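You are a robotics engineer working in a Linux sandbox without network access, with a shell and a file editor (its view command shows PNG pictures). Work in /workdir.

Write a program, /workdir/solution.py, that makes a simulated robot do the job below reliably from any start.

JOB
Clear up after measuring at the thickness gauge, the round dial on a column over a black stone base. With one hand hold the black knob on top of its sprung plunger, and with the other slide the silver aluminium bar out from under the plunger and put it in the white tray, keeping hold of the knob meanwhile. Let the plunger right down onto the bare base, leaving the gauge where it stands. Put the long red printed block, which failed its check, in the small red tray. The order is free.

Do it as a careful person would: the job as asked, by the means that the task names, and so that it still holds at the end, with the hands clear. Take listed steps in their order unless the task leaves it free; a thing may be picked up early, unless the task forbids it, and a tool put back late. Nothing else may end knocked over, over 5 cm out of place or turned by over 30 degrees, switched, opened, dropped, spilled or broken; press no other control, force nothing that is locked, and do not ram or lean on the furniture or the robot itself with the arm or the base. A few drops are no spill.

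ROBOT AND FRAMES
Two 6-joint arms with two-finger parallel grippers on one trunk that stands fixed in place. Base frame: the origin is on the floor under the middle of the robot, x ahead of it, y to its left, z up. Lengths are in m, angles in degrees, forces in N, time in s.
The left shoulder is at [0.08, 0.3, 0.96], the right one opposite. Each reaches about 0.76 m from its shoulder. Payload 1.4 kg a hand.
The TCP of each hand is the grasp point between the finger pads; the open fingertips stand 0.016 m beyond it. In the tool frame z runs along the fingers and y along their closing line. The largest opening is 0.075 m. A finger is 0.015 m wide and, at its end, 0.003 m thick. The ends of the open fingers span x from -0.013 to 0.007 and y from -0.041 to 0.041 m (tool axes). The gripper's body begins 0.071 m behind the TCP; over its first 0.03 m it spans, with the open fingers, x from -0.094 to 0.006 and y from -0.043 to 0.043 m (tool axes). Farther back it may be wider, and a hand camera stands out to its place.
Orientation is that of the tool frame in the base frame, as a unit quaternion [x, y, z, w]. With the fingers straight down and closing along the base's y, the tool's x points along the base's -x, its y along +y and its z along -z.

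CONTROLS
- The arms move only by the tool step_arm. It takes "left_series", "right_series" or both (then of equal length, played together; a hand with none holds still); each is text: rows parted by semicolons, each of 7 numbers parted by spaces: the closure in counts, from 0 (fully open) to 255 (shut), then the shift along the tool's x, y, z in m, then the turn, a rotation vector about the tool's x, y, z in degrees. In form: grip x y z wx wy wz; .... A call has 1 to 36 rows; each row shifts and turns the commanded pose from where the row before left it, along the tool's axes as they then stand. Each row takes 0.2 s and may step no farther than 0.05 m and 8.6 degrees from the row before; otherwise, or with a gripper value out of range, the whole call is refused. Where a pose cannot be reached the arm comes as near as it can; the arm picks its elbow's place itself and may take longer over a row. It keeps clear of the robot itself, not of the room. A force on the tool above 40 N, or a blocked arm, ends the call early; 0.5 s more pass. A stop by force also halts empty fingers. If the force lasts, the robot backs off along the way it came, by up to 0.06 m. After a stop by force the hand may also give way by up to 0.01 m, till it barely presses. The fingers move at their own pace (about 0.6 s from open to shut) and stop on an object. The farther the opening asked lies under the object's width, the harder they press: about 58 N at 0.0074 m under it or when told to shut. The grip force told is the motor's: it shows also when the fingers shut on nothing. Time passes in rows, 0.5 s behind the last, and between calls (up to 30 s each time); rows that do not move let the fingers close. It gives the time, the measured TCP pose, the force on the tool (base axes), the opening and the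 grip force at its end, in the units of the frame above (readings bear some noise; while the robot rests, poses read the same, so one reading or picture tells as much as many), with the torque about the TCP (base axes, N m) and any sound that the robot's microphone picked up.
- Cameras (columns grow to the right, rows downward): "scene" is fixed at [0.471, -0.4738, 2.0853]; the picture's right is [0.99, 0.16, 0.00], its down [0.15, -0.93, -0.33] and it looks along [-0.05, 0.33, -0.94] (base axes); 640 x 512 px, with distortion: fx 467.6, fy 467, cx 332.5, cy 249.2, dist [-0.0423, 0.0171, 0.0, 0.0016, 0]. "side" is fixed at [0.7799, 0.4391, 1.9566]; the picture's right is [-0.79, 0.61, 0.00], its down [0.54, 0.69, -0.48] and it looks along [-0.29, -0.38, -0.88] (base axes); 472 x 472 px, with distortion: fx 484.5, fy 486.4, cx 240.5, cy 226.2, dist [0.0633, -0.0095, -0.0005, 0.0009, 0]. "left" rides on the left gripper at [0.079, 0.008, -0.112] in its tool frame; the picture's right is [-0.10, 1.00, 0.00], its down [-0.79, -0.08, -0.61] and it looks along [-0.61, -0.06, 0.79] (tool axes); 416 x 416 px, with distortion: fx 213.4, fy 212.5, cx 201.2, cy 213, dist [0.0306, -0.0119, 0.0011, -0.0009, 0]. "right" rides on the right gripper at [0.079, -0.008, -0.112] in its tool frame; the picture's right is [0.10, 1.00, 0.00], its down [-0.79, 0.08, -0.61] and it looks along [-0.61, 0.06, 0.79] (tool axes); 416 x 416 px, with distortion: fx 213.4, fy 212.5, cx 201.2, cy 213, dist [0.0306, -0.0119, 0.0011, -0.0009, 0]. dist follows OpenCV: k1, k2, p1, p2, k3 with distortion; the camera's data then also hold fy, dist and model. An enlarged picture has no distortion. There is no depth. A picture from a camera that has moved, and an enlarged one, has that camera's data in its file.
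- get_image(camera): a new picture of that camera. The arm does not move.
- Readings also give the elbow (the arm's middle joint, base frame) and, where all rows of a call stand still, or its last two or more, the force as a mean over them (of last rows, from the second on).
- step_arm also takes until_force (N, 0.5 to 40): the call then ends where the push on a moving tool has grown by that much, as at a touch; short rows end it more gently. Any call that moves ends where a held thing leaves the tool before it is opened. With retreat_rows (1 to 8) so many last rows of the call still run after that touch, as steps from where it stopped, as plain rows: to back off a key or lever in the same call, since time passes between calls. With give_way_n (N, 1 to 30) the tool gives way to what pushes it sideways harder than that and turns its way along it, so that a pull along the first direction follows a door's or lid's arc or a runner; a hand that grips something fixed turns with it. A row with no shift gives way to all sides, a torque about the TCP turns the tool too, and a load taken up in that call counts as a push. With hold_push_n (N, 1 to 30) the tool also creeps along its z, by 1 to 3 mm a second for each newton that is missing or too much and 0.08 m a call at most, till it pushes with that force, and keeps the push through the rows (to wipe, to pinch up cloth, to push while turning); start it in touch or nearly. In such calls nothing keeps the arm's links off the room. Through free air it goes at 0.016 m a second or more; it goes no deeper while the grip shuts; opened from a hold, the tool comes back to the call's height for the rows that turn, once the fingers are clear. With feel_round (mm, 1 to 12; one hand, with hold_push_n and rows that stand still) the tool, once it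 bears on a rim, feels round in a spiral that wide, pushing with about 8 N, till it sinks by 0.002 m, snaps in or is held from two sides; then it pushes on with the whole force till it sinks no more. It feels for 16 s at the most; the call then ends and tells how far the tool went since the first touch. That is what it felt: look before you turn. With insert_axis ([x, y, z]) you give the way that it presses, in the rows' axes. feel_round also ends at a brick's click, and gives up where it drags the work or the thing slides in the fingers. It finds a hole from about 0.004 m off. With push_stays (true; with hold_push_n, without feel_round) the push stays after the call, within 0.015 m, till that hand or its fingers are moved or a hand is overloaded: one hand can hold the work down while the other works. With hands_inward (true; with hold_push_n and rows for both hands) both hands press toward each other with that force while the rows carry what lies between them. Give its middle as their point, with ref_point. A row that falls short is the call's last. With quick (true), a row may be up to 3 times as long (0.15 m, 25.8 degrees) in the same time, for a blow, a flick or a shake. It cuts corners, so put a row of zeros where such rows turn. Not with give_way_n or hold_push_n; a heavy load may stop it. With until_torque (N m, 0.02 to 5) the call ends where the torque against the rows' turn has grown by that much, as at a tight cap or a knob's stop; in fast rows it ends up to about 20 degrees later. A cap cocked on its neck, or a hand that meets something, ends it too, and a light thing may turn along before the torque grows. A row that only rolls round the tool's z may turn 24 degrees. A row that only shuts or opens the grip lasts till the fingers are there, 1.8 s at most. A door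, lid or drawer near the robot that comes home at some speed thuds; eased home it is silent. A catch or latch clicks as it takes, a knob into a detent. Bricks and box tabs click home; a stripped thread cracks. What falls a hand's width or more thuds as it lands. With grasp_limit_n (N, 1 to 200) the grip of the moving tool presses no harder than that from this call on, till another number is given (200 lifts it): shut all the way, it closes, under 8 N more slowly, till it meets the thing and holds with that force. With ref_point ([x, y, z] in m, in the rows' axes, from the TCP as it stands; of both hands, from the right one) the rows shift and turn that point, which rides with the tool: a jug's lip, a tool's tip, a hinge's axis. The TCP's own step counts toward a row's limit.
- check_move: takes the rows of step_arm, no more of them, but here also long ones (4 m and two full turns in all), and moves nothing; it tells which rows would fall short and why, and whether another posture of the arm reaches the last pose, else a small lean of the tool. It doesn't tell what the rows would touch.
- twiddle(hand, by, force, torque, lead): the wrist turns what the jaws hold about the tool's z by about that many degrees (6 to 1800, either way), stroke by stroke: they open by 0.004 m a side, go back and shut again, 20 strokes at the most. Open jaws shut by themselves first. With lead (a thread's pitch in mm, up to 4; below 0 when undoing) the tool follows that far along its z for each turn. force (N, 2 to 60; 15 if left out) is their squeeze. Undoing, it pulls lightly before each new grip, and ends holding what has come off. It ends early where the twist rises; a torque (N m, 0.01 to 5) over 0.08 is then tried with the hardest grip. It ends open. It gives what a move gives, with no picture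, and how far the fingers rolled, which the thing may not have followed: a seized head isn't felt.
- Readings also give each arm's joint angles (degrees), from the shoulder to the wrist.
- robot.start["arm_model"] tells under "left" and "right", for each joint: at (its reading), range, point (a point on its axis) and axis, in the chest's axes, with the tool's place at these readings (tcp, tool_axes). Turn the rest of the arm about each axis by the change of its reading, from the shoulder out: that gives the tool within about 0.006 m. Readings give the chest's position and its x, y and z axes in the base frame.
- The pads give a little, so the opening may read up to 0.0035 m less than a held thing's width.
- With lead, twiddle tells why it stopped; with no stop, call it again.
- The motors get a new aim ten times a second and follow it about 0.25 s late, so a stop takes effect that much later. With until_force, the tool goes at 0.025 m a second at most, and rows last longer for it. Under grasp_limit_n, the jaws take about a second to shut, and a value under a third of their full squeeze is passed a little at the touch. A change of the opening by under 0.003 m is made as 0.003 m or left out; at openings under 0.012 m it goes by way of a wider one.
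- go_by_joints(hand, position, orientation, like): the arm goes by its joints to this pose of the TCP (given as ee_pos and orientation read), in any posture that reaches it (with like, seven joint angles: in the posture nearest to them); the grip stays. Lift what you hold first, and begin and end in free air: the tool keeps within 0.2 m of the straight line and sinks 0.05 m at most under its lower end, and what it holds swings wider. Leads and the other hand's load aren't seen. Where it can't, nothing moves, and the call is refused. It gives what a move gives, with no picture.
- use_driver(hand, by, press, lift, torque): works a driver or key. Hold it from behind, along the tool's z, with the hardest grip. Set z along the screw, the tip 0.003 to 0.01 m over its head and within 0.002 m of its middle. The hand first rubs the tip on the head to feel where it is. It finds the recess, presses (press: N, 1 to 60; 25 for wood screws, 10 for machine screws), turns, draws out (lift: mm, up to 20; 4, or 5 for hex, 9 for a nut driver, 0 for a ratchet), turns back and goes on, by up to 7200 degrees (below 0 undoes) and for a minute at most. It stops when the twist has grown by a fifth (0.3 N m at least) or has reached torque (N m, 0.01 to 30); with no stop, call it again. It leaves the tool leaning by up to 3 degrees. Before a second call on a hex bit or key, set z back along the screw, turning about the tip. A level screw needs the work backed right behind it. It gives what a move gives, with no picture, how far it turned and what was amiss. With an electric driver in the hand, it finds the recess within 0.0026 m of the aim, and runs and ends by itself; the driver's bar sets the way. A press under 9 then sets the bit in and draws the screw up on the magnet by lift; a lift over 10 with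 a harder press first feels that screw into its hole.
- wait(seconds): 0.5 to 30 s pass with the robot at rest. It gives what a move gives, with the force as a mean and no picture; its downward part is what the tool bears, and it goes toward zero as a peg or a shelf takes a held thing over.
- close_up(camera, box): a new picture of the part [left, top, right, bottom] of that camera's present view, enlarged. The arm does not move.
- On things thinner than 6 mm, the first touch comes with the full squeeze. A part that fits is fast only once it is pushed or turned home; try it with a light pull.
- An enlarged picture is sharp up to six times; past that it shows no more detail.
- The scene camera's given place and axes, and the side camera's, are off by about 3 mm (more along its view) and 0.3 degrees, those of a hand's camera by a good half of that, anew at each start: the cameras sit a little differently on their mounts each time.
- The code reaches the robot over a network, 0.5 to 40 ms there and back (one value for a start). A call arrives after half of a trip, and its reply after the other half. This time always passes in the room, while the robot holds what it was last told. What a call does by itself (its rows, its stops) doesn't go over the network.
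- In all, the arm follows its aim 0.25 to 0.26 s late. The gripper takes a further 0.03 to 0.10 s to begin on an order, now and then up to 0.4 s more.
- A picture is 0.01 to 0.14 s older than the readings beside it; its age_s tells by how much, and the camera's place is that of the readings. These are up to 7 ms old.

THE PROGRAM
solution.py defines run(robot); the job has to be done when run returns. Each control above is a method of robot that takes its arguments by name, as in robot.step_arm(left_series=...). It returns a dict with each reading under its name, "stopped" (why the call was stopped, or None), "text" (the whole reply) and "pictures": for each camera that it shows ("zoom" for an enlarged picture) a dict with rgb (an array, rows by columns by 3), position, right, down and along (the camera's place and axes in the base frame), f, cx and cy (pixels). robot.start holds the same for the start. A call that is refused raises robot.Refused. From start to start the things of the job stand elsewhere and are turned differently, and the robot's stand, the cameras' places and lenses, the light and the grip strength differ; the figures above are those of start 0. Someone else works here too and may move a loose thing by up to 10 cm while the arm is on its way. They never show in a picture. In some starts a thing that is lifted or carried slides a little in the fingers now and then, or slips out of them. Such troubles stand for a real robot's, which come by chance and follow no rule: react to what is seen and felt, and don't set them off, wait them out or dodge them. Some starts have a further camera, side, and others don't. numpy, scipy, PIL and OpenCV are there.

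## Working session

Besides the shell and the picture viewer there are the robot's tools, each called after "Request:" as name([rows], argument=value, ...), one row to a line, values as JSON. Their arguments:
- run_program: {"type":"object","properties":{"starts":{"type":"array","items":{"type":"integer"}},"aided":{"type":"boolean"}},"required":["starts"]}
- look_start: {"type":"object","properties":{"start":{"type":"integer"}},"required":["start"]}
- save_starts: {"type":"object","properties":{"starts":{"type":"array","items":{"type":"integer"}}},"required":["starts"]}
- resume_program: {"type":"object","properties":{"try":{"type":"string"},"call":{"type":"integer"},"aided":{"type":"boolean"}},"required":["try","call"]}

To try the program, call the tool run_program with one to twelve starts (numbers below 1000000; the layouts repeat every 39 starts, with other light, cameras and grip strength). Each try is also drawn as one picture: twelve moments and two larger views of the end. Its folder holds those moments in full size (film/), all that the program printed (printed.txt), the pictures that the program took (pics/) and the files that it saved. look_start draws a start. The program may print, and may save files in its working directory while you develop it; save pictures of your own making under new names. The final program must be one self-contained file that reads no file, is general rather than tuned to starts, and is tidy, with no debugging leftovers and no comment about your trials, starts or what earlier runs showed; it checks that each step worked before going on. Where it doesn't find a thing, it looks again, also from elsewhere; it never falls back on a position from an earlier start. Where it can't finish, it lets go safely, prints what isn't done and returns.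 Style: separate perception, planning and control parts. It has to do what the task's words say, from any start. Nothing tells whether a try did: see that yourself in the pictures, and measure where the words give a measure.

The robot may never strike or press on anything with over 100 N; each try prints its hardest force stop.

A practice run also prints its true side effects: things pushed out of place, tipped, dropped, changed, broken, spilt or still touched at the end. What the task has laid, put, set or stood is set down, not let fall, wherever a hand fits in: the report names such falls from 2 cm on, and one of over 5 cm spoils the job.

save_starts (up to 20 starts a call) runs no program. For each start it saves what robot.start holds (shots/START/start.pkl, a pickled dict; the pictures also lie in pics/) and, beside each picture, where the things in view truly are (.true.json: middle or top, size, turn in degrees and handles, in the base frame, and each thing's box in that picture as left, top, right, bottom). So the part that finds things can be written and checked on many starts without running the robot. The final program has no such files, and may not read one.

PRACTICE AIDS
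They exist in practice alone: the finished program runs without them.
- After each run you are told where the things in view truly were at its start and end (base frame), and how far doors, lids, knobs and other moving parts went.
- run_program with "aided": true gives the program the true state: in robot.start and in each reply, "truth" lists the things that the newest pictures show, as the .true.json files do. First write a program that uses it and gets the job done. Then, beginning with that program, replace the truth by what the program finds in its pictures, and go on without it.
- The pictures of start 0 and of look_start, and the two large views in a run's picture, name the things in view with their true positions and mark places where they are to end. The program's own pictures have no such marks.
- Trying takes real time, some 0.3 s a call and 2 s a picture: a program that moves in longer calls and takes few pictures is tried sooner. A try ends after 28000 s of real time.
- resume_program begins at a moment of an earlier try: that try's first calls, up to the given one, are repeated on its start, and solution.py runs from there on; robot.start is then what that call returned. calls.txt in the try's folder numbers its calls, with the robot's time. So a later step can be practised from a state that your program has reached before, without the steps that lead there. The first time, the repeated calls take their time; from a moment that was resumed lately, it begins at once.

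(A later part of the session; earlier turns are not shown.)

View /workdir/view/a.png

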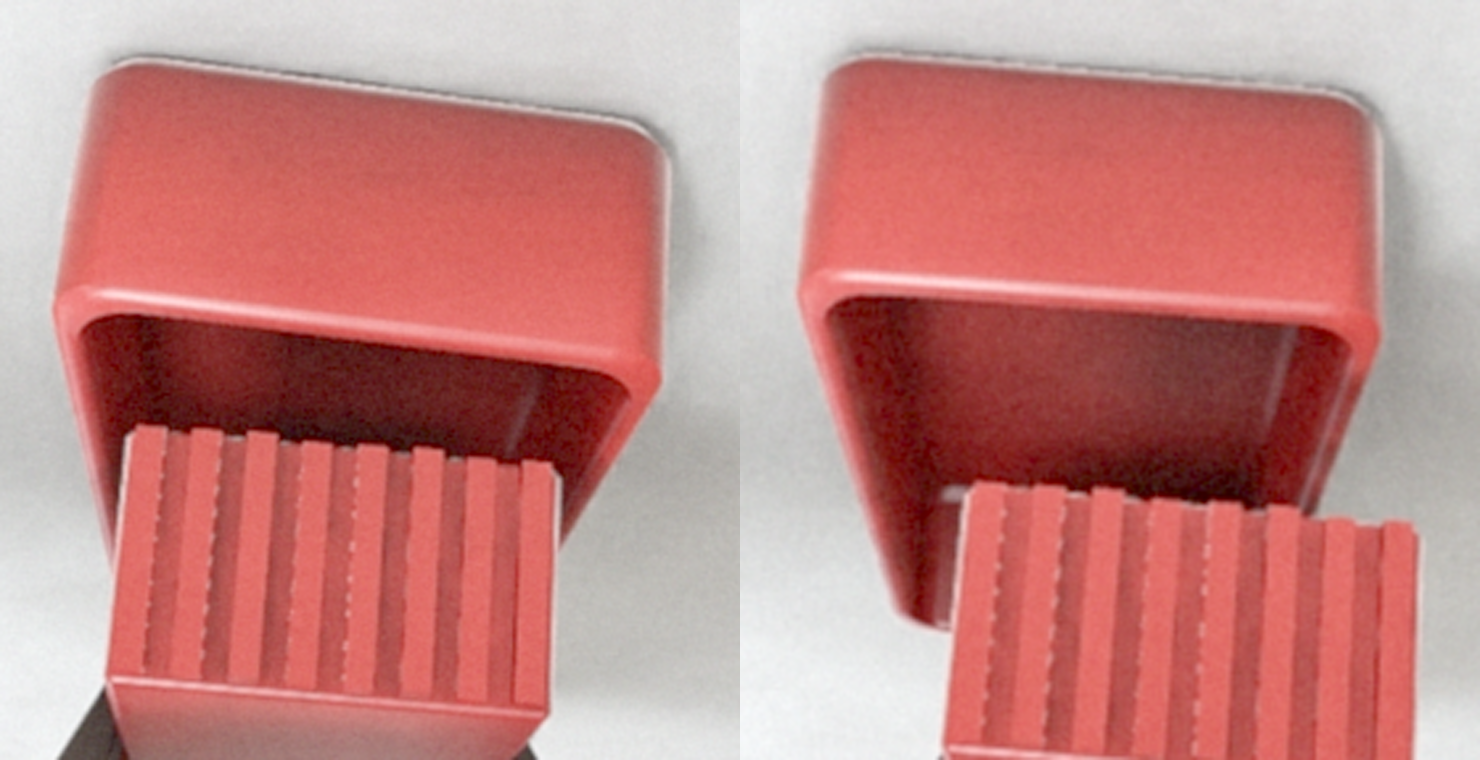

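```bash
cd /workdir/dev; wc -l src/*.py hooks.py; cat src/10_geometry.py src/15_arm.py
```

```text
  257 src/10_geometry.py
  137 src/15_arm.py
  225 src/20_picture.py
   77 src/25_search.py
  193 src/30_eyes.py
  122 src/40_paths.py
  185 src/45_plans.py
  141 src/50_control.py
  243 src/60_job.py
   61 hooks.py
 1641 total
import collections
import itertools

import cv2
import numpy as np
from scipy.spatial.transform import Rotation

# ======================================================================================
# Geometry: poses, solids and the shapes of the things
# ======================================================================================

BENCH = 0.86                       # height of the bench top
X, Y, Z = np.eye(3)


def turn(axis, degrees):
    """Rotation matrix about a unit axis."""
    return cv2.Rodrigues(np.radians(degrees) * np.asarray(axis, float))[0]


def pose(rotation=np.eye(3), place=(0, 0, 0)):
    T = np.eye(4)
    T[:3, :3], T[:3, 3] = rotation, place
    return T


def standing(x, y, yaw, z=BENCH):
    return pose(turn(Z, yaw), (x, y, z))


def inverse(T):
    return pose(T[:3, :3].T, -T[:3, :3].T @ T[:3, 3])


def apply(T, points):
    return np.asarray(points) @ T[:3, :3].T + T[:3, 3]


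def shifted(T, shift):
    return pose(T[:3, :3], T[:3, 3] + shift)


def yaw_of(T):
    return np.degrees(np.arctan2(T[1, 0], T[0, 0]))


def difference(A, B):
    """The shift (m) and the rotation vector (degrees) that lead from A to B, in base axes."""
    spin = Rotation.from_matrix(B[:3, :3] @ A[:3, :3].T).as_rotvec()
    return B[:3, 3] - A[:3, 3], np.degrees(spin)


def apart(A, B):
    shift, spin = difference(A, B)
    return np.linalg.norm(shift), np.linalg.norm(spin)


def moved(T, shift, spin):
    return pose(turn(spin, 1) @ T[:3, :3], T[:3, 3] + shift)


def between(A, B, share):
    shift, spin = difference(A, B)
    return moved(A, share * shift, share * spin)


def along_line(a, b, spacing):
    """Evenly spread points on a line, each with the line's direction."""
    a, b = np.asarray(a, float), np.asarray(b, float)
    length = np.linalg.norm(b - a)
    count = max(1, int(length / spacing))
    points = a + np.outer((np.arange(count) + 0.5) / count, b - a)
    return np.hstack([points, np.tile((b - a) / length, (count, 1))])


def along_outline(half_x, half_y, radius, z, spacing):
    """Points and directions round a level rectangle with rounded corners (or a circle)."""
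    samples = []
    cx, cy = half_x - radius, half_y - radius
    centres = np.array([(cx, cy, z), (-cx, cy, z), (-cx, -cy, z), (cx, -cy, z)])
    count = max(1, int(radius * np.pi / 2 / spacing))
    for k in range(4):
        angle = (k + (np.arange(count) + 0.5) / count) * np.pi / 2
        out = np.stack([np.cos(angle), np.sin(angle), 0 * angle], 1)
        samples.append(np.hstack([centres[k] + radius * out, np.cross(Z, out)]))
        side = radius * turn(Z, 90 * (k + 1))[:, 0]
        a, b = centres[k] + side, centres[(k + 1) % 4] + side
        if np.linalg.norm(b - a) > spacing:
            samples.append(along_line(a, b, spacing))
    return np.vstack(samples)


class Box:
    """A box, given by its extents in the frame of its thing."""

    def __init__(self, x, y, z, drawn=True):
        extent = np.array([x, y, z], float)
        self.frame = pose(place=extent.mean(1))
        self.half = (extent[:, 1] - extent[:, 0]) / 2
        self.drawn = drawn

    def corners(self):
        return apply(self.frame, self.half * list(itertools.product((-1, 1), repeat=3)))

    def excess(self, p):
        return np.abs(p) - self.half

    def distance(self, points):
        over = self.excess(apply(inverse(self.frame), points))
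        return np.linalg.norm(np.maximum(over, 0), axis=1) + np.minimum(over.max(1), 0)

    def passage(self, eye, rays, half):
        """Where rays from the eye enter and leave, as shares of their length."""
        a, b = (-half - eye) / rays, (half - eye) / rays
        return np.minimum(a, b).max(1), np.maximum(a, b).min(1)

    def hides(self, eye, points):
        to_own = inverse(self.frame)
        eye = apply(to_own, eye)
        rays = apply(to_own, points) - eye + 1e-9
        enter, leave = self.passage(eye, rays, np.maximum(self.half - 0.0003, 0.0002))
        return (enter < leave) & (enter < 1) & (leave > 0)

    def own_edges(self, eye, spacing):
        lines = []
        for axis in range(3):
            for signs in itertools.product((-1, 1), repeat=2):
                middle = np.insert(signs, axis, 0) * self.half
                reach = np.eye(3)[axis] * max(self.half[axis] - 0.0015, 0.0005)
                lines.append(along_line(middle - reach, middle + reach, spacing))
        return np.vstack(lines)

    def edges(self, eye, spacing):
        own = self.own_edges(apply(inverse(self.frame), eye), spacing)
        return np.hstack([apply(self.frame, own[:, :3]), own[:, 3:] @ self.frame[:3, :3].T])


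class Cylinder(Box):
    """A cylinder, upright unless it is given another rotation."""

    def __init__(self, centre, radius, length, rotation=np.eye(3)):
        self.frame = pose(rotation, centre)
        self.half = np.array([radius, radius, length / 2])
        self.drawn = True

    def excess(self, p):
        return np.stack([np.hypot(p[:, 0], p[:, 1]), np.abs(p[:, 2])], 1) - self.half[1:]

    def passage(self, eye, rays, half):
        enter, leave = super().passage(eye, rays, half)
        a, b = (rays[:, :2] ** 2).sum(1), rays[:, :2] @ eye[:2]
        root = np.sqrt(np.maximum(b * b - a * (eye[:2] @ eye[:2] - half[0] ** 2), 0))
        return np.maximum(enter, (-b - root) / a), np.minimum(leave, (-b + root) / a)

    def own_edges(self, eye, spacing):
        radius, _, end = self.half
        lines = [along_outline(radius, radius, radius, z, spacing) for z in (-end, end)]
        away = np.hypot(eye[0], eye[1])
        if away > radius:
            for sign in (-1, 1):
                angle = np.arctan2(eye[1], eye[0]) + sign * np.arccos(radius / away)
                at = radius * np.array([np.cos(angle), np.sin(angle), 0])
                lines.append(along_line(at - end * Z, at + end * Z, spacing))
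        return np.vstack(lines)


class Wire(Box):
    """A line through some points; it shows, but hides nothing."""

    def __init__(self, points):
        self.frame, self.points, self.drawn = pose(), points, True

    def hides(self, eye, points):
        return np.zeros(len(points), bool)

    def own_edges(self, eye, spacing):
        return np.vstack([along_line(a, b, spacing) for a, b in zip(self.points, self.points[1:])])


class Thing:
    """Solids and further visible outlines, with a pose whose origin is the middle of the foot."""

    def __init__(self, name, colour, size, solids, outlines=()):
        self.name, self.colour, self.size = name, colour, np.array(size)
        self.solids, self.outlines = solids, outlines
        self.pose = None

    def at(self, T):
        other = Thing(self.name, self.colour, self.size, self.solids, self.outlines)
        other.pose = T
        return other

    @property
    def middle(self):
        return apply(self.pose, self.size[2] / 2 * Z)

    def corners(self):
        return apply(self.pose, np.vstack([solid.corners() for solid in self.solids]))

    def distance(self, points):
        own = apply(inverse(self.pose), points)
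        return np.min([solid.distance(own) for solid in self.solids], axis=0)

    def hides(self, eye, points):
        to_own = inverse(self.pose)
        eye, own = apply(to_own, eye), apply(to_own, points)
        return np.any([solid.hides(eye, own) for solid in self.solids], axis=0)

    def edges(self, eye, spacing):
        """Points on all edges that could show from the eye, and the edges' directions there."""
        eye = apply(inverse(self.pose), eye)
        own = np.vstack([solid.edges(eye, spacing) for solid in self.solids if solid.drawn]
                        + [along_outline(*outline, spacing) for outline in self.outlines])
        return apply(self.pose, own[:, :3]), own[:, 3:] @ self.pose[:3, :3].T


def tray(name, colour, length, width, height, rounding):
    a, b = length / 2, width / 2
    inner_a, inner_b = a - TRAY_WALL, b - TRAY_WALL
    solids = [Box((-inner_a, inner_a), (-inner_b, inner_b), (0, TRAY_FLOOR), False)]
    for sign in (-1, 1):
        solids += [Box(sorted((sign * a, sign * inner_a)), (rounding / 2 - b, b - rounding / 2), (0, height), False),
                   Box((rounding / 2 - a, a - rounding / 2), sorted((sign * b, sign * inner_b)), (0, height), False)]
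    inner = (inner_a, inner_b, rounding - TRAY_WALL)
    outlines = [(a, b, rounding, height), (*inner, height), (a, b, rounding, 0), (*inner, TRAY_FLOOR)]
    return Thing(name, colour, (length, width, height), solids, outlines)


# The gauge's x points from the dial's face to the column. Its plunger is a thing of its
# own, with the origin under the foot.
STONE = 0.04                       # height of the gauge's base
PLUNGER_X = -0.033
KNOB_HEIGHT = 0.2045               # of the knob's middle over the plunger's foot
KNOB_WIDTH = 0.022
PLUNGER_TRAVEL = 0.04
GAUGE = Thing("gauge", "black", (0.16, 0.11, 0.23), [
    Box((-0.08, 0.08), (-0.055, 0.055), (0, STONE)),
    Cylinder((0.056, 0, 0.135), 0.009, 0.19),                             # column
    Box((-0.021, 0.07), (-0.013, 0.013), (0.152, 0.1715)),                # arm
    Box((0.014, 0.046), (-0.011, 0.011), (0.17, 0.184), False),           # power switch
    Cylinder((-0.034, 0, 0.16), 0.0382, 0.026, turn(Y, 90)),              # dial
    Box((-0.0478, -0.047), (-0.0265, 0.0265), (0.16, 0.182)),             # display
    Box((-0.053, -0.047), (-0.009, 0.009), (0.137, 0.149), False)])       # zero button
PLUNGER = Thing("plunger", "black", (KNOB_WIDTH, KNOB_WIDTH, 0.214), [
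    Cylinder((0, 0, 0.0015), 0.004, 0.003),
    Cylinder((0, 0, 0.1), 0.0023, 0.192),
    Cylinder((0, 0, KNOB_HEIGHT), 0.0109, 0.018)])
BAR = Thing("bar", "pale", (0.12, 0.02, 0.02), [
    Box((-0.06, 0.06), (-0.01, 0.01), (0, 0.02)),
    Box((-0.0595, 0.0595), (-0.003, 0.003), (0, 0.02)),                   # the slots' edges
    Box((-0.0595, 0.0595), (-0.01, 0.01), (0.007, 0.013))])
BLOCK = Thing("block", "red", (0.07, 0.04, 0.025), [Box((-0.035, 0.035), (-0.02, 0.02), (0, 0.025))])
TRAY_WALL, TRAY_FLOOR = 0.002, 0.003
WHITE_TRAY = tray("white tray", "pale", 0.13, 0.11, 0.04, 0.01)
RED_TRAY = tray("red tray", "red", 0.08, 0.056, 0.026, 0.006)


# ======================================================================================
# Geometry: the arms
# ======================================================================================

JOINT_LOW = np.array([-148, -88, 15, -88, 2, -118.0])          # the elbow's: just short of straight
JOINT_HIGH = np.array([173, 118, 175, 88, 178, 118.0])
UPPER_ARM, FOREARM, WRIST = np.array([0, 0, 0.264]), np.array([0.245, 0, 0.06]), np.array([0.074, 0, 0])
SHOULDER_OFFSET = 0.02
WRIST_TO_TCP = np.array([0.044, 0, 0.1663])
LEVEL_TOOL = np.array([[0, 0, 1.0], [0, 1, 0], [-1, 0, 0]])    # fingers ahead, camera below
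OPEN = 0.075
PAD = np.array([-0.002, 0, 0.008])                             # middle of the fingers' ends

# A finger's outline in the tool frame: x, z and its thickness there.
FINGER = 0.001 * np.array([(-9, 16, 3), (6, 16, 3), (7, 0, 5.5), (8, -10, 8), (9, -25, 15), (12, -42, 18),
                           (10, -70, 20), (-40, -70, 20), (-90, -70, 12), (-88, -55, 10), (-64, -45, 9),
                           (-44, -31, 7), (-31, -18, 5), (-16, 6, 4)])
# The rest of the hand as spheres in the tool frame: x, y, z and radius.
PALM = 0.001 * np.array([(x, y, -82, 12) for x in (-83, -50, -17) for y in (-40, -14, 14, 40)]
                        + [(-44, 0, z, 32) for z in (-112, -138, -166)] + [(-86, 0, -105, 17)])
CAMERA_STALK = 0.001 * np.array([(x, 0, -123, 12) for x in (0, 20, 40, 60)]
                                + [(90, y, -123, 16) for y in (-9, 9)])
# The open fingers as a hand's camera sees them.
SILHOUETTE = 0.001 * np.array([(4.9, 52, -25.6), (5.6, 45, -10.5), (5.7, 40.1, 15.8), (5.3, 37.7, 15.6),
                               (-5, 37.6, 15.6), (-15.9, 37.8, 4.4), (-32.7, 38.4, -18.1)])
FINGERS = Thing("fingers", "black", (0, 0, 0), [Wire(SILHOUETTE * (1, side, 1)) for side in (-1, 1)])


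def tool_rotation(heading, pitch, roll=0.0):
    """Fingers pointing along a compass heading, pitched down from the level, and rolled."""
    return turn(Z, heading) @ turn(Y, pitch) @ turn(X, roll) @ LEVEL_TOOL


def heading_and_pitch(T):
    """Of a tool whose fingers close along a level line."""
    ahead = np.cross(T[:3, 1], Z)
    return np.degrees([np.arctan2(ahead[1], ahead[0]), np.arctan2(-T[2, 2], T[:3, 2] @ ahead)])


def finger_points(outline, opening, side):
    """The inner and outer face of one finger in the tool frame."""
    x, z, thickness = outline.T
    return np.vstack([np.stack([x, side * (opening / 2 + out * thickness), z], 1) for out in (0, 1)])


def as_spheres(points):
    return np.pad(points, ((0, 0), (0, 1)))


def hand_spheres(opening, spacing=0.009, padding=0.0):
    """The hand in the tool frame; the padding goes round all of it but the fingers."""
    rim = np.vstack([np.linspace(a, b, int(np.hypot(*(b - a)[:2]) / spacing) + 1, endpoint=False)
                     for a, b in zip(FINGER, np.roll(FINGER, -1, 0))])
    fingers = np.vstack([finger_points(rim, opening, side) for side in (-1, 1)])
    return np.vstack([as_spheres(fingers), np.vstack([PALM, CAMERA_STALK]) + (0, 0, 0, padding)])


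def carried(T, spheres):
    return np.hstack([apply(T, spheres[:, :3]), spheres[:, 3:]])


class Arm:
    """Kinematics of one arm; joint angles are the six moving ones as read, in degrees. Its
    errors are the six joints' offsets, a shift of the whole arm and a turn of the tool."""

    def __init__(self, side, errors=np.zeros(12)):
        self.side, self.errors = side, errors
        self.mirror = -1 if side == "left" else 1
        self.root = np.array([0.06, -0.3 * self.mirror, 0.96]) + errors[6:9]
        self.skew = turn(errors[9:], 1)

    def links(self, q):
        """Shoulder, elbow, the wrist's two joints, the wrist motor's axis, and the tool's pose."""
        q = q + self.errors[:6]
        R = turn(Z, self.mirror * q[0])
        shoulder = self.root + SHOULDER_OFFSET * R[:, 0]
        elbow = shoulder + R @ turn(Y, q[1]) @ UPPER_ARM
        bend = elbow + R @ turn(Y, q[1] + q[2] - 90) @ FOREARM
        R = R @ turn(Y, q[1] + q[2] + q[3] - 90)
        wrist = bend + R @ WRIST
        tool = R @ turn(Z, self.mirror * (90 - q[4])) @ turn(X, self.mirror * q[5]) @ LEVEL_TOOL
        return shoulder, elbow, bend, wrist, R[:, 2], pose(tool @ self.skew, wrist + tool @ WRIST_TO_TCP)

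    def tool(self, q):
        return self.links(q)[-1]

    def joints(self, T):
        """The joint angles for a pose of the tool, or None where the arm is too short."""
        tool = T[:3, :3] @ self.skew.T
        wrist = T[:3, 3] - tool @ WRIST_TO_TCP - self.root
        heading = np.degrees(np.arctan2(wrist[1], wrist[0]))
        N = turn(Z, -heading) @ tool @ LEVEL_TOOL.T
        pitch, swing = np.arctan2(-N[2, 0], N[0, 0]), np.arcsin(np.clip(N[1, 0], -1, 1))
        out = np.hypot(*wrist[:2]) - SHOULDER_OFFSET - WRIST[0] * np.cos(pitch)
        up = wrist[2] + WRIST[0] * np.sin(pitch)
        a, b = np.linalg.norm(UPPER_ARM), np.linalg.norm(FOREARM)
        cosine = (out * out + up * up - a * a - b * b) / (2 * a * b)
        if abs(cosine) > 1:
            return None
        fold = np.arccos(cosine)
        lean = np.arctan2(out, up) - np.arctan2(b * np.sin(fold), a + b * cosine)
        elbow = fold + np.arctan2(FOREARM[2], FOREARM[0])
        q = np.degrees([0, lean, elbow, pitch - lean - elbow + np.pi / 2, np.pi / 2 - self.mirror * swing,
                        self.mirror * np.arctan2(-N[1, 2], N[1, 1])])
        q[0] = self.mirror * heading
        return q - self.errors[:6]

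    def nudged(self, q, goal, weights, steps):
        """Joint angles near q that bring the tool closer to a goal. The weights rate what it
        misses the goal by, the steps are changes of the joints that count as much."""
        def miss(angles):
            return weights @ np.concatenate(difference(self.tool(angles), goal))

        now = miss(q)
        slopes = np.array([(now - miss(q + 0.1 * step)) / 0.1 for step in np.diag(steps)]).T
        return q + steps * np.linalg.solve(slopes.T @ slopes + np.eye(6), slopes.T @ now)

    def heading_to(self, point):
        return np.degrees(np.arctan2(*(point - self.root)[1::-1]))

    def link_spheres(self, q):
        """Spheres round the arm from the shoulder to the wrist."""
        shoulder, elbow, bend, wrist, motor, _ = self.links(q)
        centres = np.vstack([np.linspace(shoulder, elbow, 6), np.linspace(elbow, bend, 7)[1:],
                             (bend + wrist) / 2, wrist + 0.056 * motor])
        return np.hstack([centres, np.array([[0.045] * 4 + [0.055] * 4 + [0.042] * 4 + [0.042, 0.04]]).T])

    def spheres(self, q, hand):
        """Spheres round the whole arm; hand holds those of the hand, in the tool frame."""
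        return np.vstack([carried(self.tool(q), hand), self.link_spheres(q)])


def joint_room(q):
    """Degrees left to the nearest end of a joint's range."""
    return -np.inf if q is None else min((q - JOINT_LOW).min(), (JOINT_HIGH - q).min())
```

```bash
cd /workdir/dev; cat src/20_picture.py src/25_search.py
```

```text
# ======================================================================================
# Perception: pictures, and fitting the shapes to the edges in them
# ======================================================================================

FAINT = 0.012                      # slope of log brightness per pixel that half counts as an edge


def sample(image, uv):
    """Bilinear values of an image at a two-dimensional array of pixel positions."""
    return cv2.remap(image, uv.astype(np.float32), None, cv2.INTER_LINEAR)


class Picture:
    """An undistorted picture with its camera."""

    def __init__(self, data):
        self.rgb = np.asarray(data["rgb"])
        self.eye = np.array(data["position"], float)
        self.axes = np.array([data["right"], data["down"], data["along"]], float)
        self.f = data["f"]
        self.centre = np.array([data["cx"], data["cy"]]) - 0.5
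        self.size = np.array(self.rgb.shape[1::-1])
        self.covered = np.zeros(self.rgb.shape[:2], np.uint8)
        self._slopes, self._fields = None, {}

    def move(self, T):
        self.eye, self.axes = apply(T, self.eye), self.axes @ T[:3, :3].T

    def depth(self, points):
        return (points - self.eye) @ self.axes[2]

    def project(self, points):
        own = (points - self.eye) @ self.axes.T
        return self.centre + self.f * own[..., :2] / np.maximum(own[..., 2:], 0.01)

    def on_level(self, uv, z):
        """The points at height z that show at these pixels."""
        uv = np.asarray(uv, float)
        rays = (uv - self.centre) / self.f @ self.axes[:2] + self.axes[2]
        return self.eye + rays * (z - self.eye[2]) / rays[..., 2:]

    def fill(self, mask, points, value=1):
        """Paints the convex hull of some points."""
        hull = cv2.convexHull(np.round(self.project(points)).astype(np.int32))
        cv2.fillConvexPoly(mask, hull, value)

    def shows(self, points, border=3):
        """Which points lie in the picture and are not covered by the robot."""
        uv = np.round(self.project(points)).astype(int)
        inside = (uv >= border).all(1) & (uv < self.size - border).all(1) & (self.depth(points) > 0.02)
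        uv = np.clip(uv, 0, self.size - 1)
        return inside & (self.covered[uv[:, 1], uv[:, 0]] == 0)

    @property
    def slopes(self):
        """Slopes of each colour's log brightness along the columns and along the rows."""
        if self._slopes is None:
            level = cv2.GaussianBlur(np.log(self.rgb.astype(np.float32) + 25), (0, 0), 0.8)
            self._slopes = [cv2.Sobel(level, -1, 1 - k, k, scale=0.125) for k in (0, 1)]
        return self._slopes

    def edge_field(self, blur):
        """Thinned edges as blurred vectors of doubled angle; plain texture averages out in it."""
        if not self._fields:
            gx, gy = self.slopes
            doubled = np.dstack([(gx * gx - gy * gy).mean(2), (2 * gx * gy).mean(2)])
            doubled = cv2.GaussianBlur(doubled, (0, 0), 0.7)
            power = np.linalg.norm(doubled, axis=2) + 1e-12
            angle = np.arctan2(doubled[..., 1], doubled[..., 0]) / 2
            grid = np.dstack(np.meshgrid(*map(np.arange, self.size)))
            across = np.dstack([np.cos(angle), np.sin(angle)])
            crest = (power >= sample(power, grid + across)) & (power >= sample(power, grid - across))
            self._fields[0] = doubled * (crest / (power + FAINT ** 2))[..., None]
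        if blur not in self._fields:
            self._fields[blur] = cv2.GaussianBlur(self._fields[0], (0, 0), blur) * np.float32(2.5 * blur)
        return self._fields[blur]

    def edges_across(self, uv, normals, reach):
        """Offsets and strengths (0 to 1) of the edges that cross short lines along the normals."""
        offsets = np.arange(-reach, reach + 0.1, 0.5)
        tangents = normals[:, ::-1] * (1, -1)
        line = uv[:, None] + offsets[:, None] * normals[:, None]
        gx, gy = (sum(sample(g, line + k * tangents[:, None]) for k in (-1.5, 0, 1.5)) / 3 for g in self.slopes)
        nx, ny = normals[:, 0, None, None], normals[:, 1, None, None]
        across = np.sqrt(((gx * nx + gy * ny) ** 2).mean(2))
        lengthwise = np.sqrt(((gx * ny - gy * nx) ** 2).mean(2))
        before, here, after = across[:, :-2], across[:, 1:-1], across[:, 2:]
        power = np.maximum(here - 1.5 * lengthwise[:, 1:-1], 0) ** 2
        strength = power / (power + FAINT ** 2) * ((here >= before) & (here > after))
        fine = 0.25 * (after - before) / np.maximum(2 * here - before - after, 1e-9)
        return offsets[1:-1] + np.clip(fine, -0.25, 0.25), strength


class Freedoms:
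    """Ways in which some of the fitted things may move together. Each row of twists is a
    shift (m) and a rotation vector (degrees) about the pivot, as large as is to be expected."""

    def __init__(self, members, pivot, twists):
        self.members, self.pivot, self.twists = list(members), np.asarray(pivot), np.atleast_2d(twists)

    def motion(self, amounts):
        twist = amounts @ self.twists
        rotation = turn(twist[3:], 1)
        return pose(rotation, self.pivot - rotation @ self.pivot + twist[:3])

    def velocities(self, points):
        return self.twists[:, :3] + np.cross(np.radians(self.twists[:, 3:]), (points - self.pivot)[:, None])


def sliding(members, pivot, spread, spread_yaw):
    """The freedoms of things that lie on a level surface."""
    return Freedoms(members, pivot, np.diag([spread, spread, 0, 0, 0, spread_yaw])[[0, 1, 5]])


def floating(members, pivot, spread, spread_turn):
    return Freedoms(members, pivot, np.diag([spread] * 3 + [spread_turn] * 3))


class Fit:
    """Moves things within their freedoms until their edges lie on those of a picture.
    Afterwards .things holds them as found, .seen how many points of each one's edges are in
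    view, and .support which share of these the picture bears out."""

    def __init__(self, picture, things, freedoms, blockers=()):
        self.picture, self.start, self.freedoms, self.blockers = picture, things, freedoms, list(blockers)
        ends = np.cumsum([0] + [len(group.twists) for group in freedoms])
        self.slices = [slice(a, b) for a, b in zip(ends, ends[1:])]
        self.amounts, self.certainty = np.zeros(ends[-1]), np.eye(ends[-1])
        self.things, self.score = things, 0.0
        self.support, self.seen = np.zeros(len(things)), np.zeros(len(things), int)

    def placed(self, amounts):
        poses = [thing.pose for thing in self.start]
        for group, part in zip(self.freedoms, self.slices):
            motion = group.motion(amounts[part])
            for k in group.members:
                poses[k] = motion @ poses[k]
        return [thing.at(T) for thing, T in zip(self.start, poses)]

    def linearised(self, amounts, spacing):
        """Visible edge points: pixel, normal, owner, and the pixel's change with each amount."""
        picture, things = self.picture, self.placed(amounts)
        parts = [thing.edges(picture.eye, spacing * max(picture.depth(thing.middle), 0.08) / picture.f)
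                 for thing in things]
        points, directions = (np.vstack(column) for column in zip(*parts))
        owner = np.repeat(np.arange(len(things)), [len(part[0]) for part in parts])
        uv = picture.project(points)
        tangents = (picture.project(points + 1e-4 * directions) - uv) * (picture.depth(points) / picture.f)[:, None]
        length = np.linalg.norm(tangents, axis=1)
        keep = picture.shows(points) & (length > 0.25e-4)
        for thing in things + self.blockers:
            keep[keep] = ~thing.hides(picture.eye, points[keep])
        points, uv, owner = points[keep], uv[keep], owner[keep]
        normals = (tangents[keep] / length[keep, None])[:, ::-1] * (1, -1)
        change = np.zeros((len(uv), 2, len(amounts)))
        for group, part in zip(self.freedoms, self.slices):
            own = np.isin(owner, group.members)
            nudged = picture.project(points[own, None] + 0.01 * group.velocities(points[own]))
            change[own, :, part] = (nudged - uv[own, None]).transpose(0, 2, 1) / 0.01
        return uv, normals, owner, change

    def guesses(self, count):
        """The best few amounts from a random search that narrows over ever sharper edges."""
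        uv, normals, _, change = self.linearised(self.amounts, 7)
        if len(uv) < 10:
            return []
        random = np.random.default_rng(0)
        pick = random.permutation(len(uv))[:220]
        uv, normals, change = uv[pick], normals[pick], change[pick]
        doubled = np.stack([normals[:, 0] ** 2 - normals[:, 1] ** 2, 2 * normals[:, 0] * normals[:, 1]], 1)
        across = np.einsum("ni,nik->nk", normals, change)
        stiffness, ways = np.linalg.eigh(across.T @ across / len(uv))
        pixels = np.sqrt(np.maximum(stiffness, 1e-9))
        flat = change.reshape(-1, len(self.amounts)).T.astype(np.float32)

        def rate(amounts, blur):
            at = uv.astype(np.float32) + (amounts.astype(np.float32) @ flat).reshape(len(amounts), -1, 2)
            value = np.einsum("mni,ni->m", sample(self.picture.edge_field(blur), at), doubled) / len(uv)
            return value - 0.004 * (amounts ** 2).sum(1)

        def best(amounts, blur, most):
            order = amounts[np.argsort(-rate(amounts, blur))[:1500]]
            kept = []
            while len(order) and len(kept) < most:
                kept.append(order[0])
                order = order[np.linalg.norm((order - order[0]) @ ways * pixels, axis=1) > blur]
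            return np.array(kept)

        blurs = [blur for blur in (8, 5, 3, 2, 1.5) if blur <= max(pixels.max() / 2, 2)]
        kept = best(1.3 * random.standard_normal((8000, len(self.amounts))), blurs[0], 80)
        for blur, most in zip(np.repeat(blurs, 2), itertools.chain((60, 40, 30), itertools.repeat(20))):
            steps = random.standard_normal((4000, len(self.amounts))) * np.minimum(0.6 * blur / pixels, 0.6)
            kept = best(np.vstack([kept, kept[np.arange(4000) % len(kept)] + steps @ ways.T]), blur, most)
        return kept[:count]

    def refined(self, amounts, widths):
        """A copy whose edges are drawn onto the picture's, counting those within a narrowing width."""
        result = Fit(self.picture, self.start, self.freedoms, self.blockers)
        for width in widths:
            uv, normals, owner, change = self.linearised(amounts, 4)
            if len(uv) < 10:
                return result
            offsets, strength = self.picture.edges_across(uv, normals, np.ceil(3 * width + 1))
            across = np.einsum("ni,nik->nk", normals, change)
            step = np.zeros(len(amounts))
            for _ in range(4):
                near = strength * np.exp(-0.5 * ((offsets - (across @ step)[:, None]) / width) ** 2)
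                total = near.sum(1)
                aim = (near * offsets).sum(1) / (total + 1e-9)
                weighted = across.T * (total / (total + 0.25)) * 0.1 / width ** 2
                certainty = weighted @ across + np.eye(len(step))
                step = np.linalg.solve(certainty, weighted @ aim - amounts)
            amounts = amounts + step
        found = near.max(1)
        result.amounts, result.certainty, result.things = amounts, certainty, self.placed(amounts)
        result.seen = np.bincount(owner, minlength=len(self.start))
        result.support = np.bincount(owner, found, len(self.start)) / np.maximum(result.seen, 1)
        result.score = found.sum() / (len(found) + 10) - 0.003 * amounts @ amounts
        return result

    def solved(self, tries=5):
        results = [self.refined(guess, (3, 2, 1.3)) for guess in [self.amounts, *self.guesses(tries)]]
        return self.refined(max(results, key=lambda result: result.score).amounts, (1.3, 1.0, 1.0))


# ======================================================================================
# Perception: where in a picture a thing may be
# ======================================================================================

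MAP_CORNER, MAP_CELLS, MAP_STEP = np.array([0.2, -0.96]), (360, 850), 0.002
SEARCH_RADIUS = 0.82               # from the nearer shoulder


def likeness(rgb, colour):
    """How well each pixel goes with a colour, from 0 to 1. Glare may lighten black and red."""
    r, g, b = np.moveaxis(rgb.astype(np.float32) + 6, -1, 0)
    if colour == "red":
        return np.clip(((r - g - np.abs(g - b)) / (r + g) - 0.04) / 0.08, 0, 1)
    lightness = (r + g + b) / np.percentile(r + g + b, 70)
    greyness = np.clip((np.minimum(np.minimum(r, g), b) / np.maximum(np.maximum(r, g), b) - 0.55) / 0.15, 0, 1)
    return greyness * (np.clip(1.5 - lightness, 0.5, 1) if colour == "black" else np.clip(lightness / 0.2 - 1, 0, 1))


def colour_share(picture, thing, in_front=()):
    """How well the middle of a thing's place in a picture goes with its colour."""
    mask = np.zeros_like(picture.covered)
    picture.fill(mask, thing.middle + 0.8 * (thing.corners() - thing.middle))
    for other in in_front:
        picture.fill(mask, other.corners(), 0)
    mask = (mask > 0) & (picture.covered == 0)
    return likeness(picture.rgb, thing.colour)[mask].mean() if mask.any() else 0.0


def rectangles(picture, thing, height, count):
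    """Poses on the bench at which the picture shows the thing's footprint at the given height."""
    cells = np.dstack(np.meshgrid(*map(np.arange, MAP_CELLS)))
    ground = np.dstack([MAP_CORNER + MAP_STEP * cells, np.full(cells.shape[:2], BENCH + height)])
    uv = picture.project(ground)
    visible = picture.shows(ground.reshape(-1, 3)).reshape(cells.shape[:2])
    view = Picture(dict(rgb=sample(picture.rgb, uv), position=Z, right=X, down=Y, along=Z, f=1, cx=0, cy=0))
    field = view.edge_field(1.5) * visible[..., None]
    half = thing.size[:2] / 2
    coloured = sample(likeness(picture.rgb, thing.colour), uv) * visible
    weight = np.minimum(cv2.blur(coloured, (int(2 * half[1] / MAP_STEP),) * 2) / 0.7, 1)
    weight *= np.hypot(ground[..., 0] - 0.08, np.abs(ground[..., 1]) - 0.3) < SEARCH_RADIUS

    outline = along_outline(*half, 0.003, 0, MAP_STEP)
    reach = int(np.hypot(*half) / MAP_STEP) + 2
    best, best_yaw = np.zeros_like(coloured), np.zeros_like(coloured)
    for yaw in np.arange(-90, 90, 90 / int(reach * 0.6)):
        points, directions = (part @ turn(Z, yaw).T for part in np.hsplit(outline, 2))
        column, row = np.round(points[:, :2] / MAP_STEP + reach).astype(int).T
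        angle = 2 * np.arctan2(directions[:, 0], -directions[:, 1])
        kernel = np.zeros((2 * reach + 1, 2 * reach + 1, 2), np.float32)
        np.add.at(kernel, (row, column), np.stack([np.cos(angle), np.sin(angle)], 1) / len(outline))
        match = sum(cv2.filter2D(field[..., k], -1, kernel[..., k]) for k in (0, 1))
        best_yaw[match > best] = yaw
        best = np.maximum(best, match)

    best *= weight
    found = []
    while len(found) < count and best.max() > 0.08:
        row, column = np.unravel_index(best.argmax(), best.shape)
        found.append(standing(*ground[row, column, :2], best_yaw[row, column]))
        cv2.circle(best, (int(column), int(row)), 4, 0, -1)
    return found


def candidates(picture, thing, count):
    """The likeliest few places of a thing on the bench."""
    rated = []
    for T in rectangles(picture, thing, min(thing.size[2], STONE), 80):
        fit = Fit(picture, [thing.at(T)], [sliding([0], T[:3, 3], 0.005, 3)])
        fit = fit.refined(fit.amounts, (1.5, 1.0))
        rated.append((fit.score * min(colour_share(picture, fit.things[0]) / 0.7, 1), fit.things[0]))
    best = []
    for _, found in sorted(rated, key=lambda pair: -pair[0]):
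        if all(apart(found.pose, other.pose)[0] > 0.025 for other in best):
            best.append(found)
    return best[:count]
```

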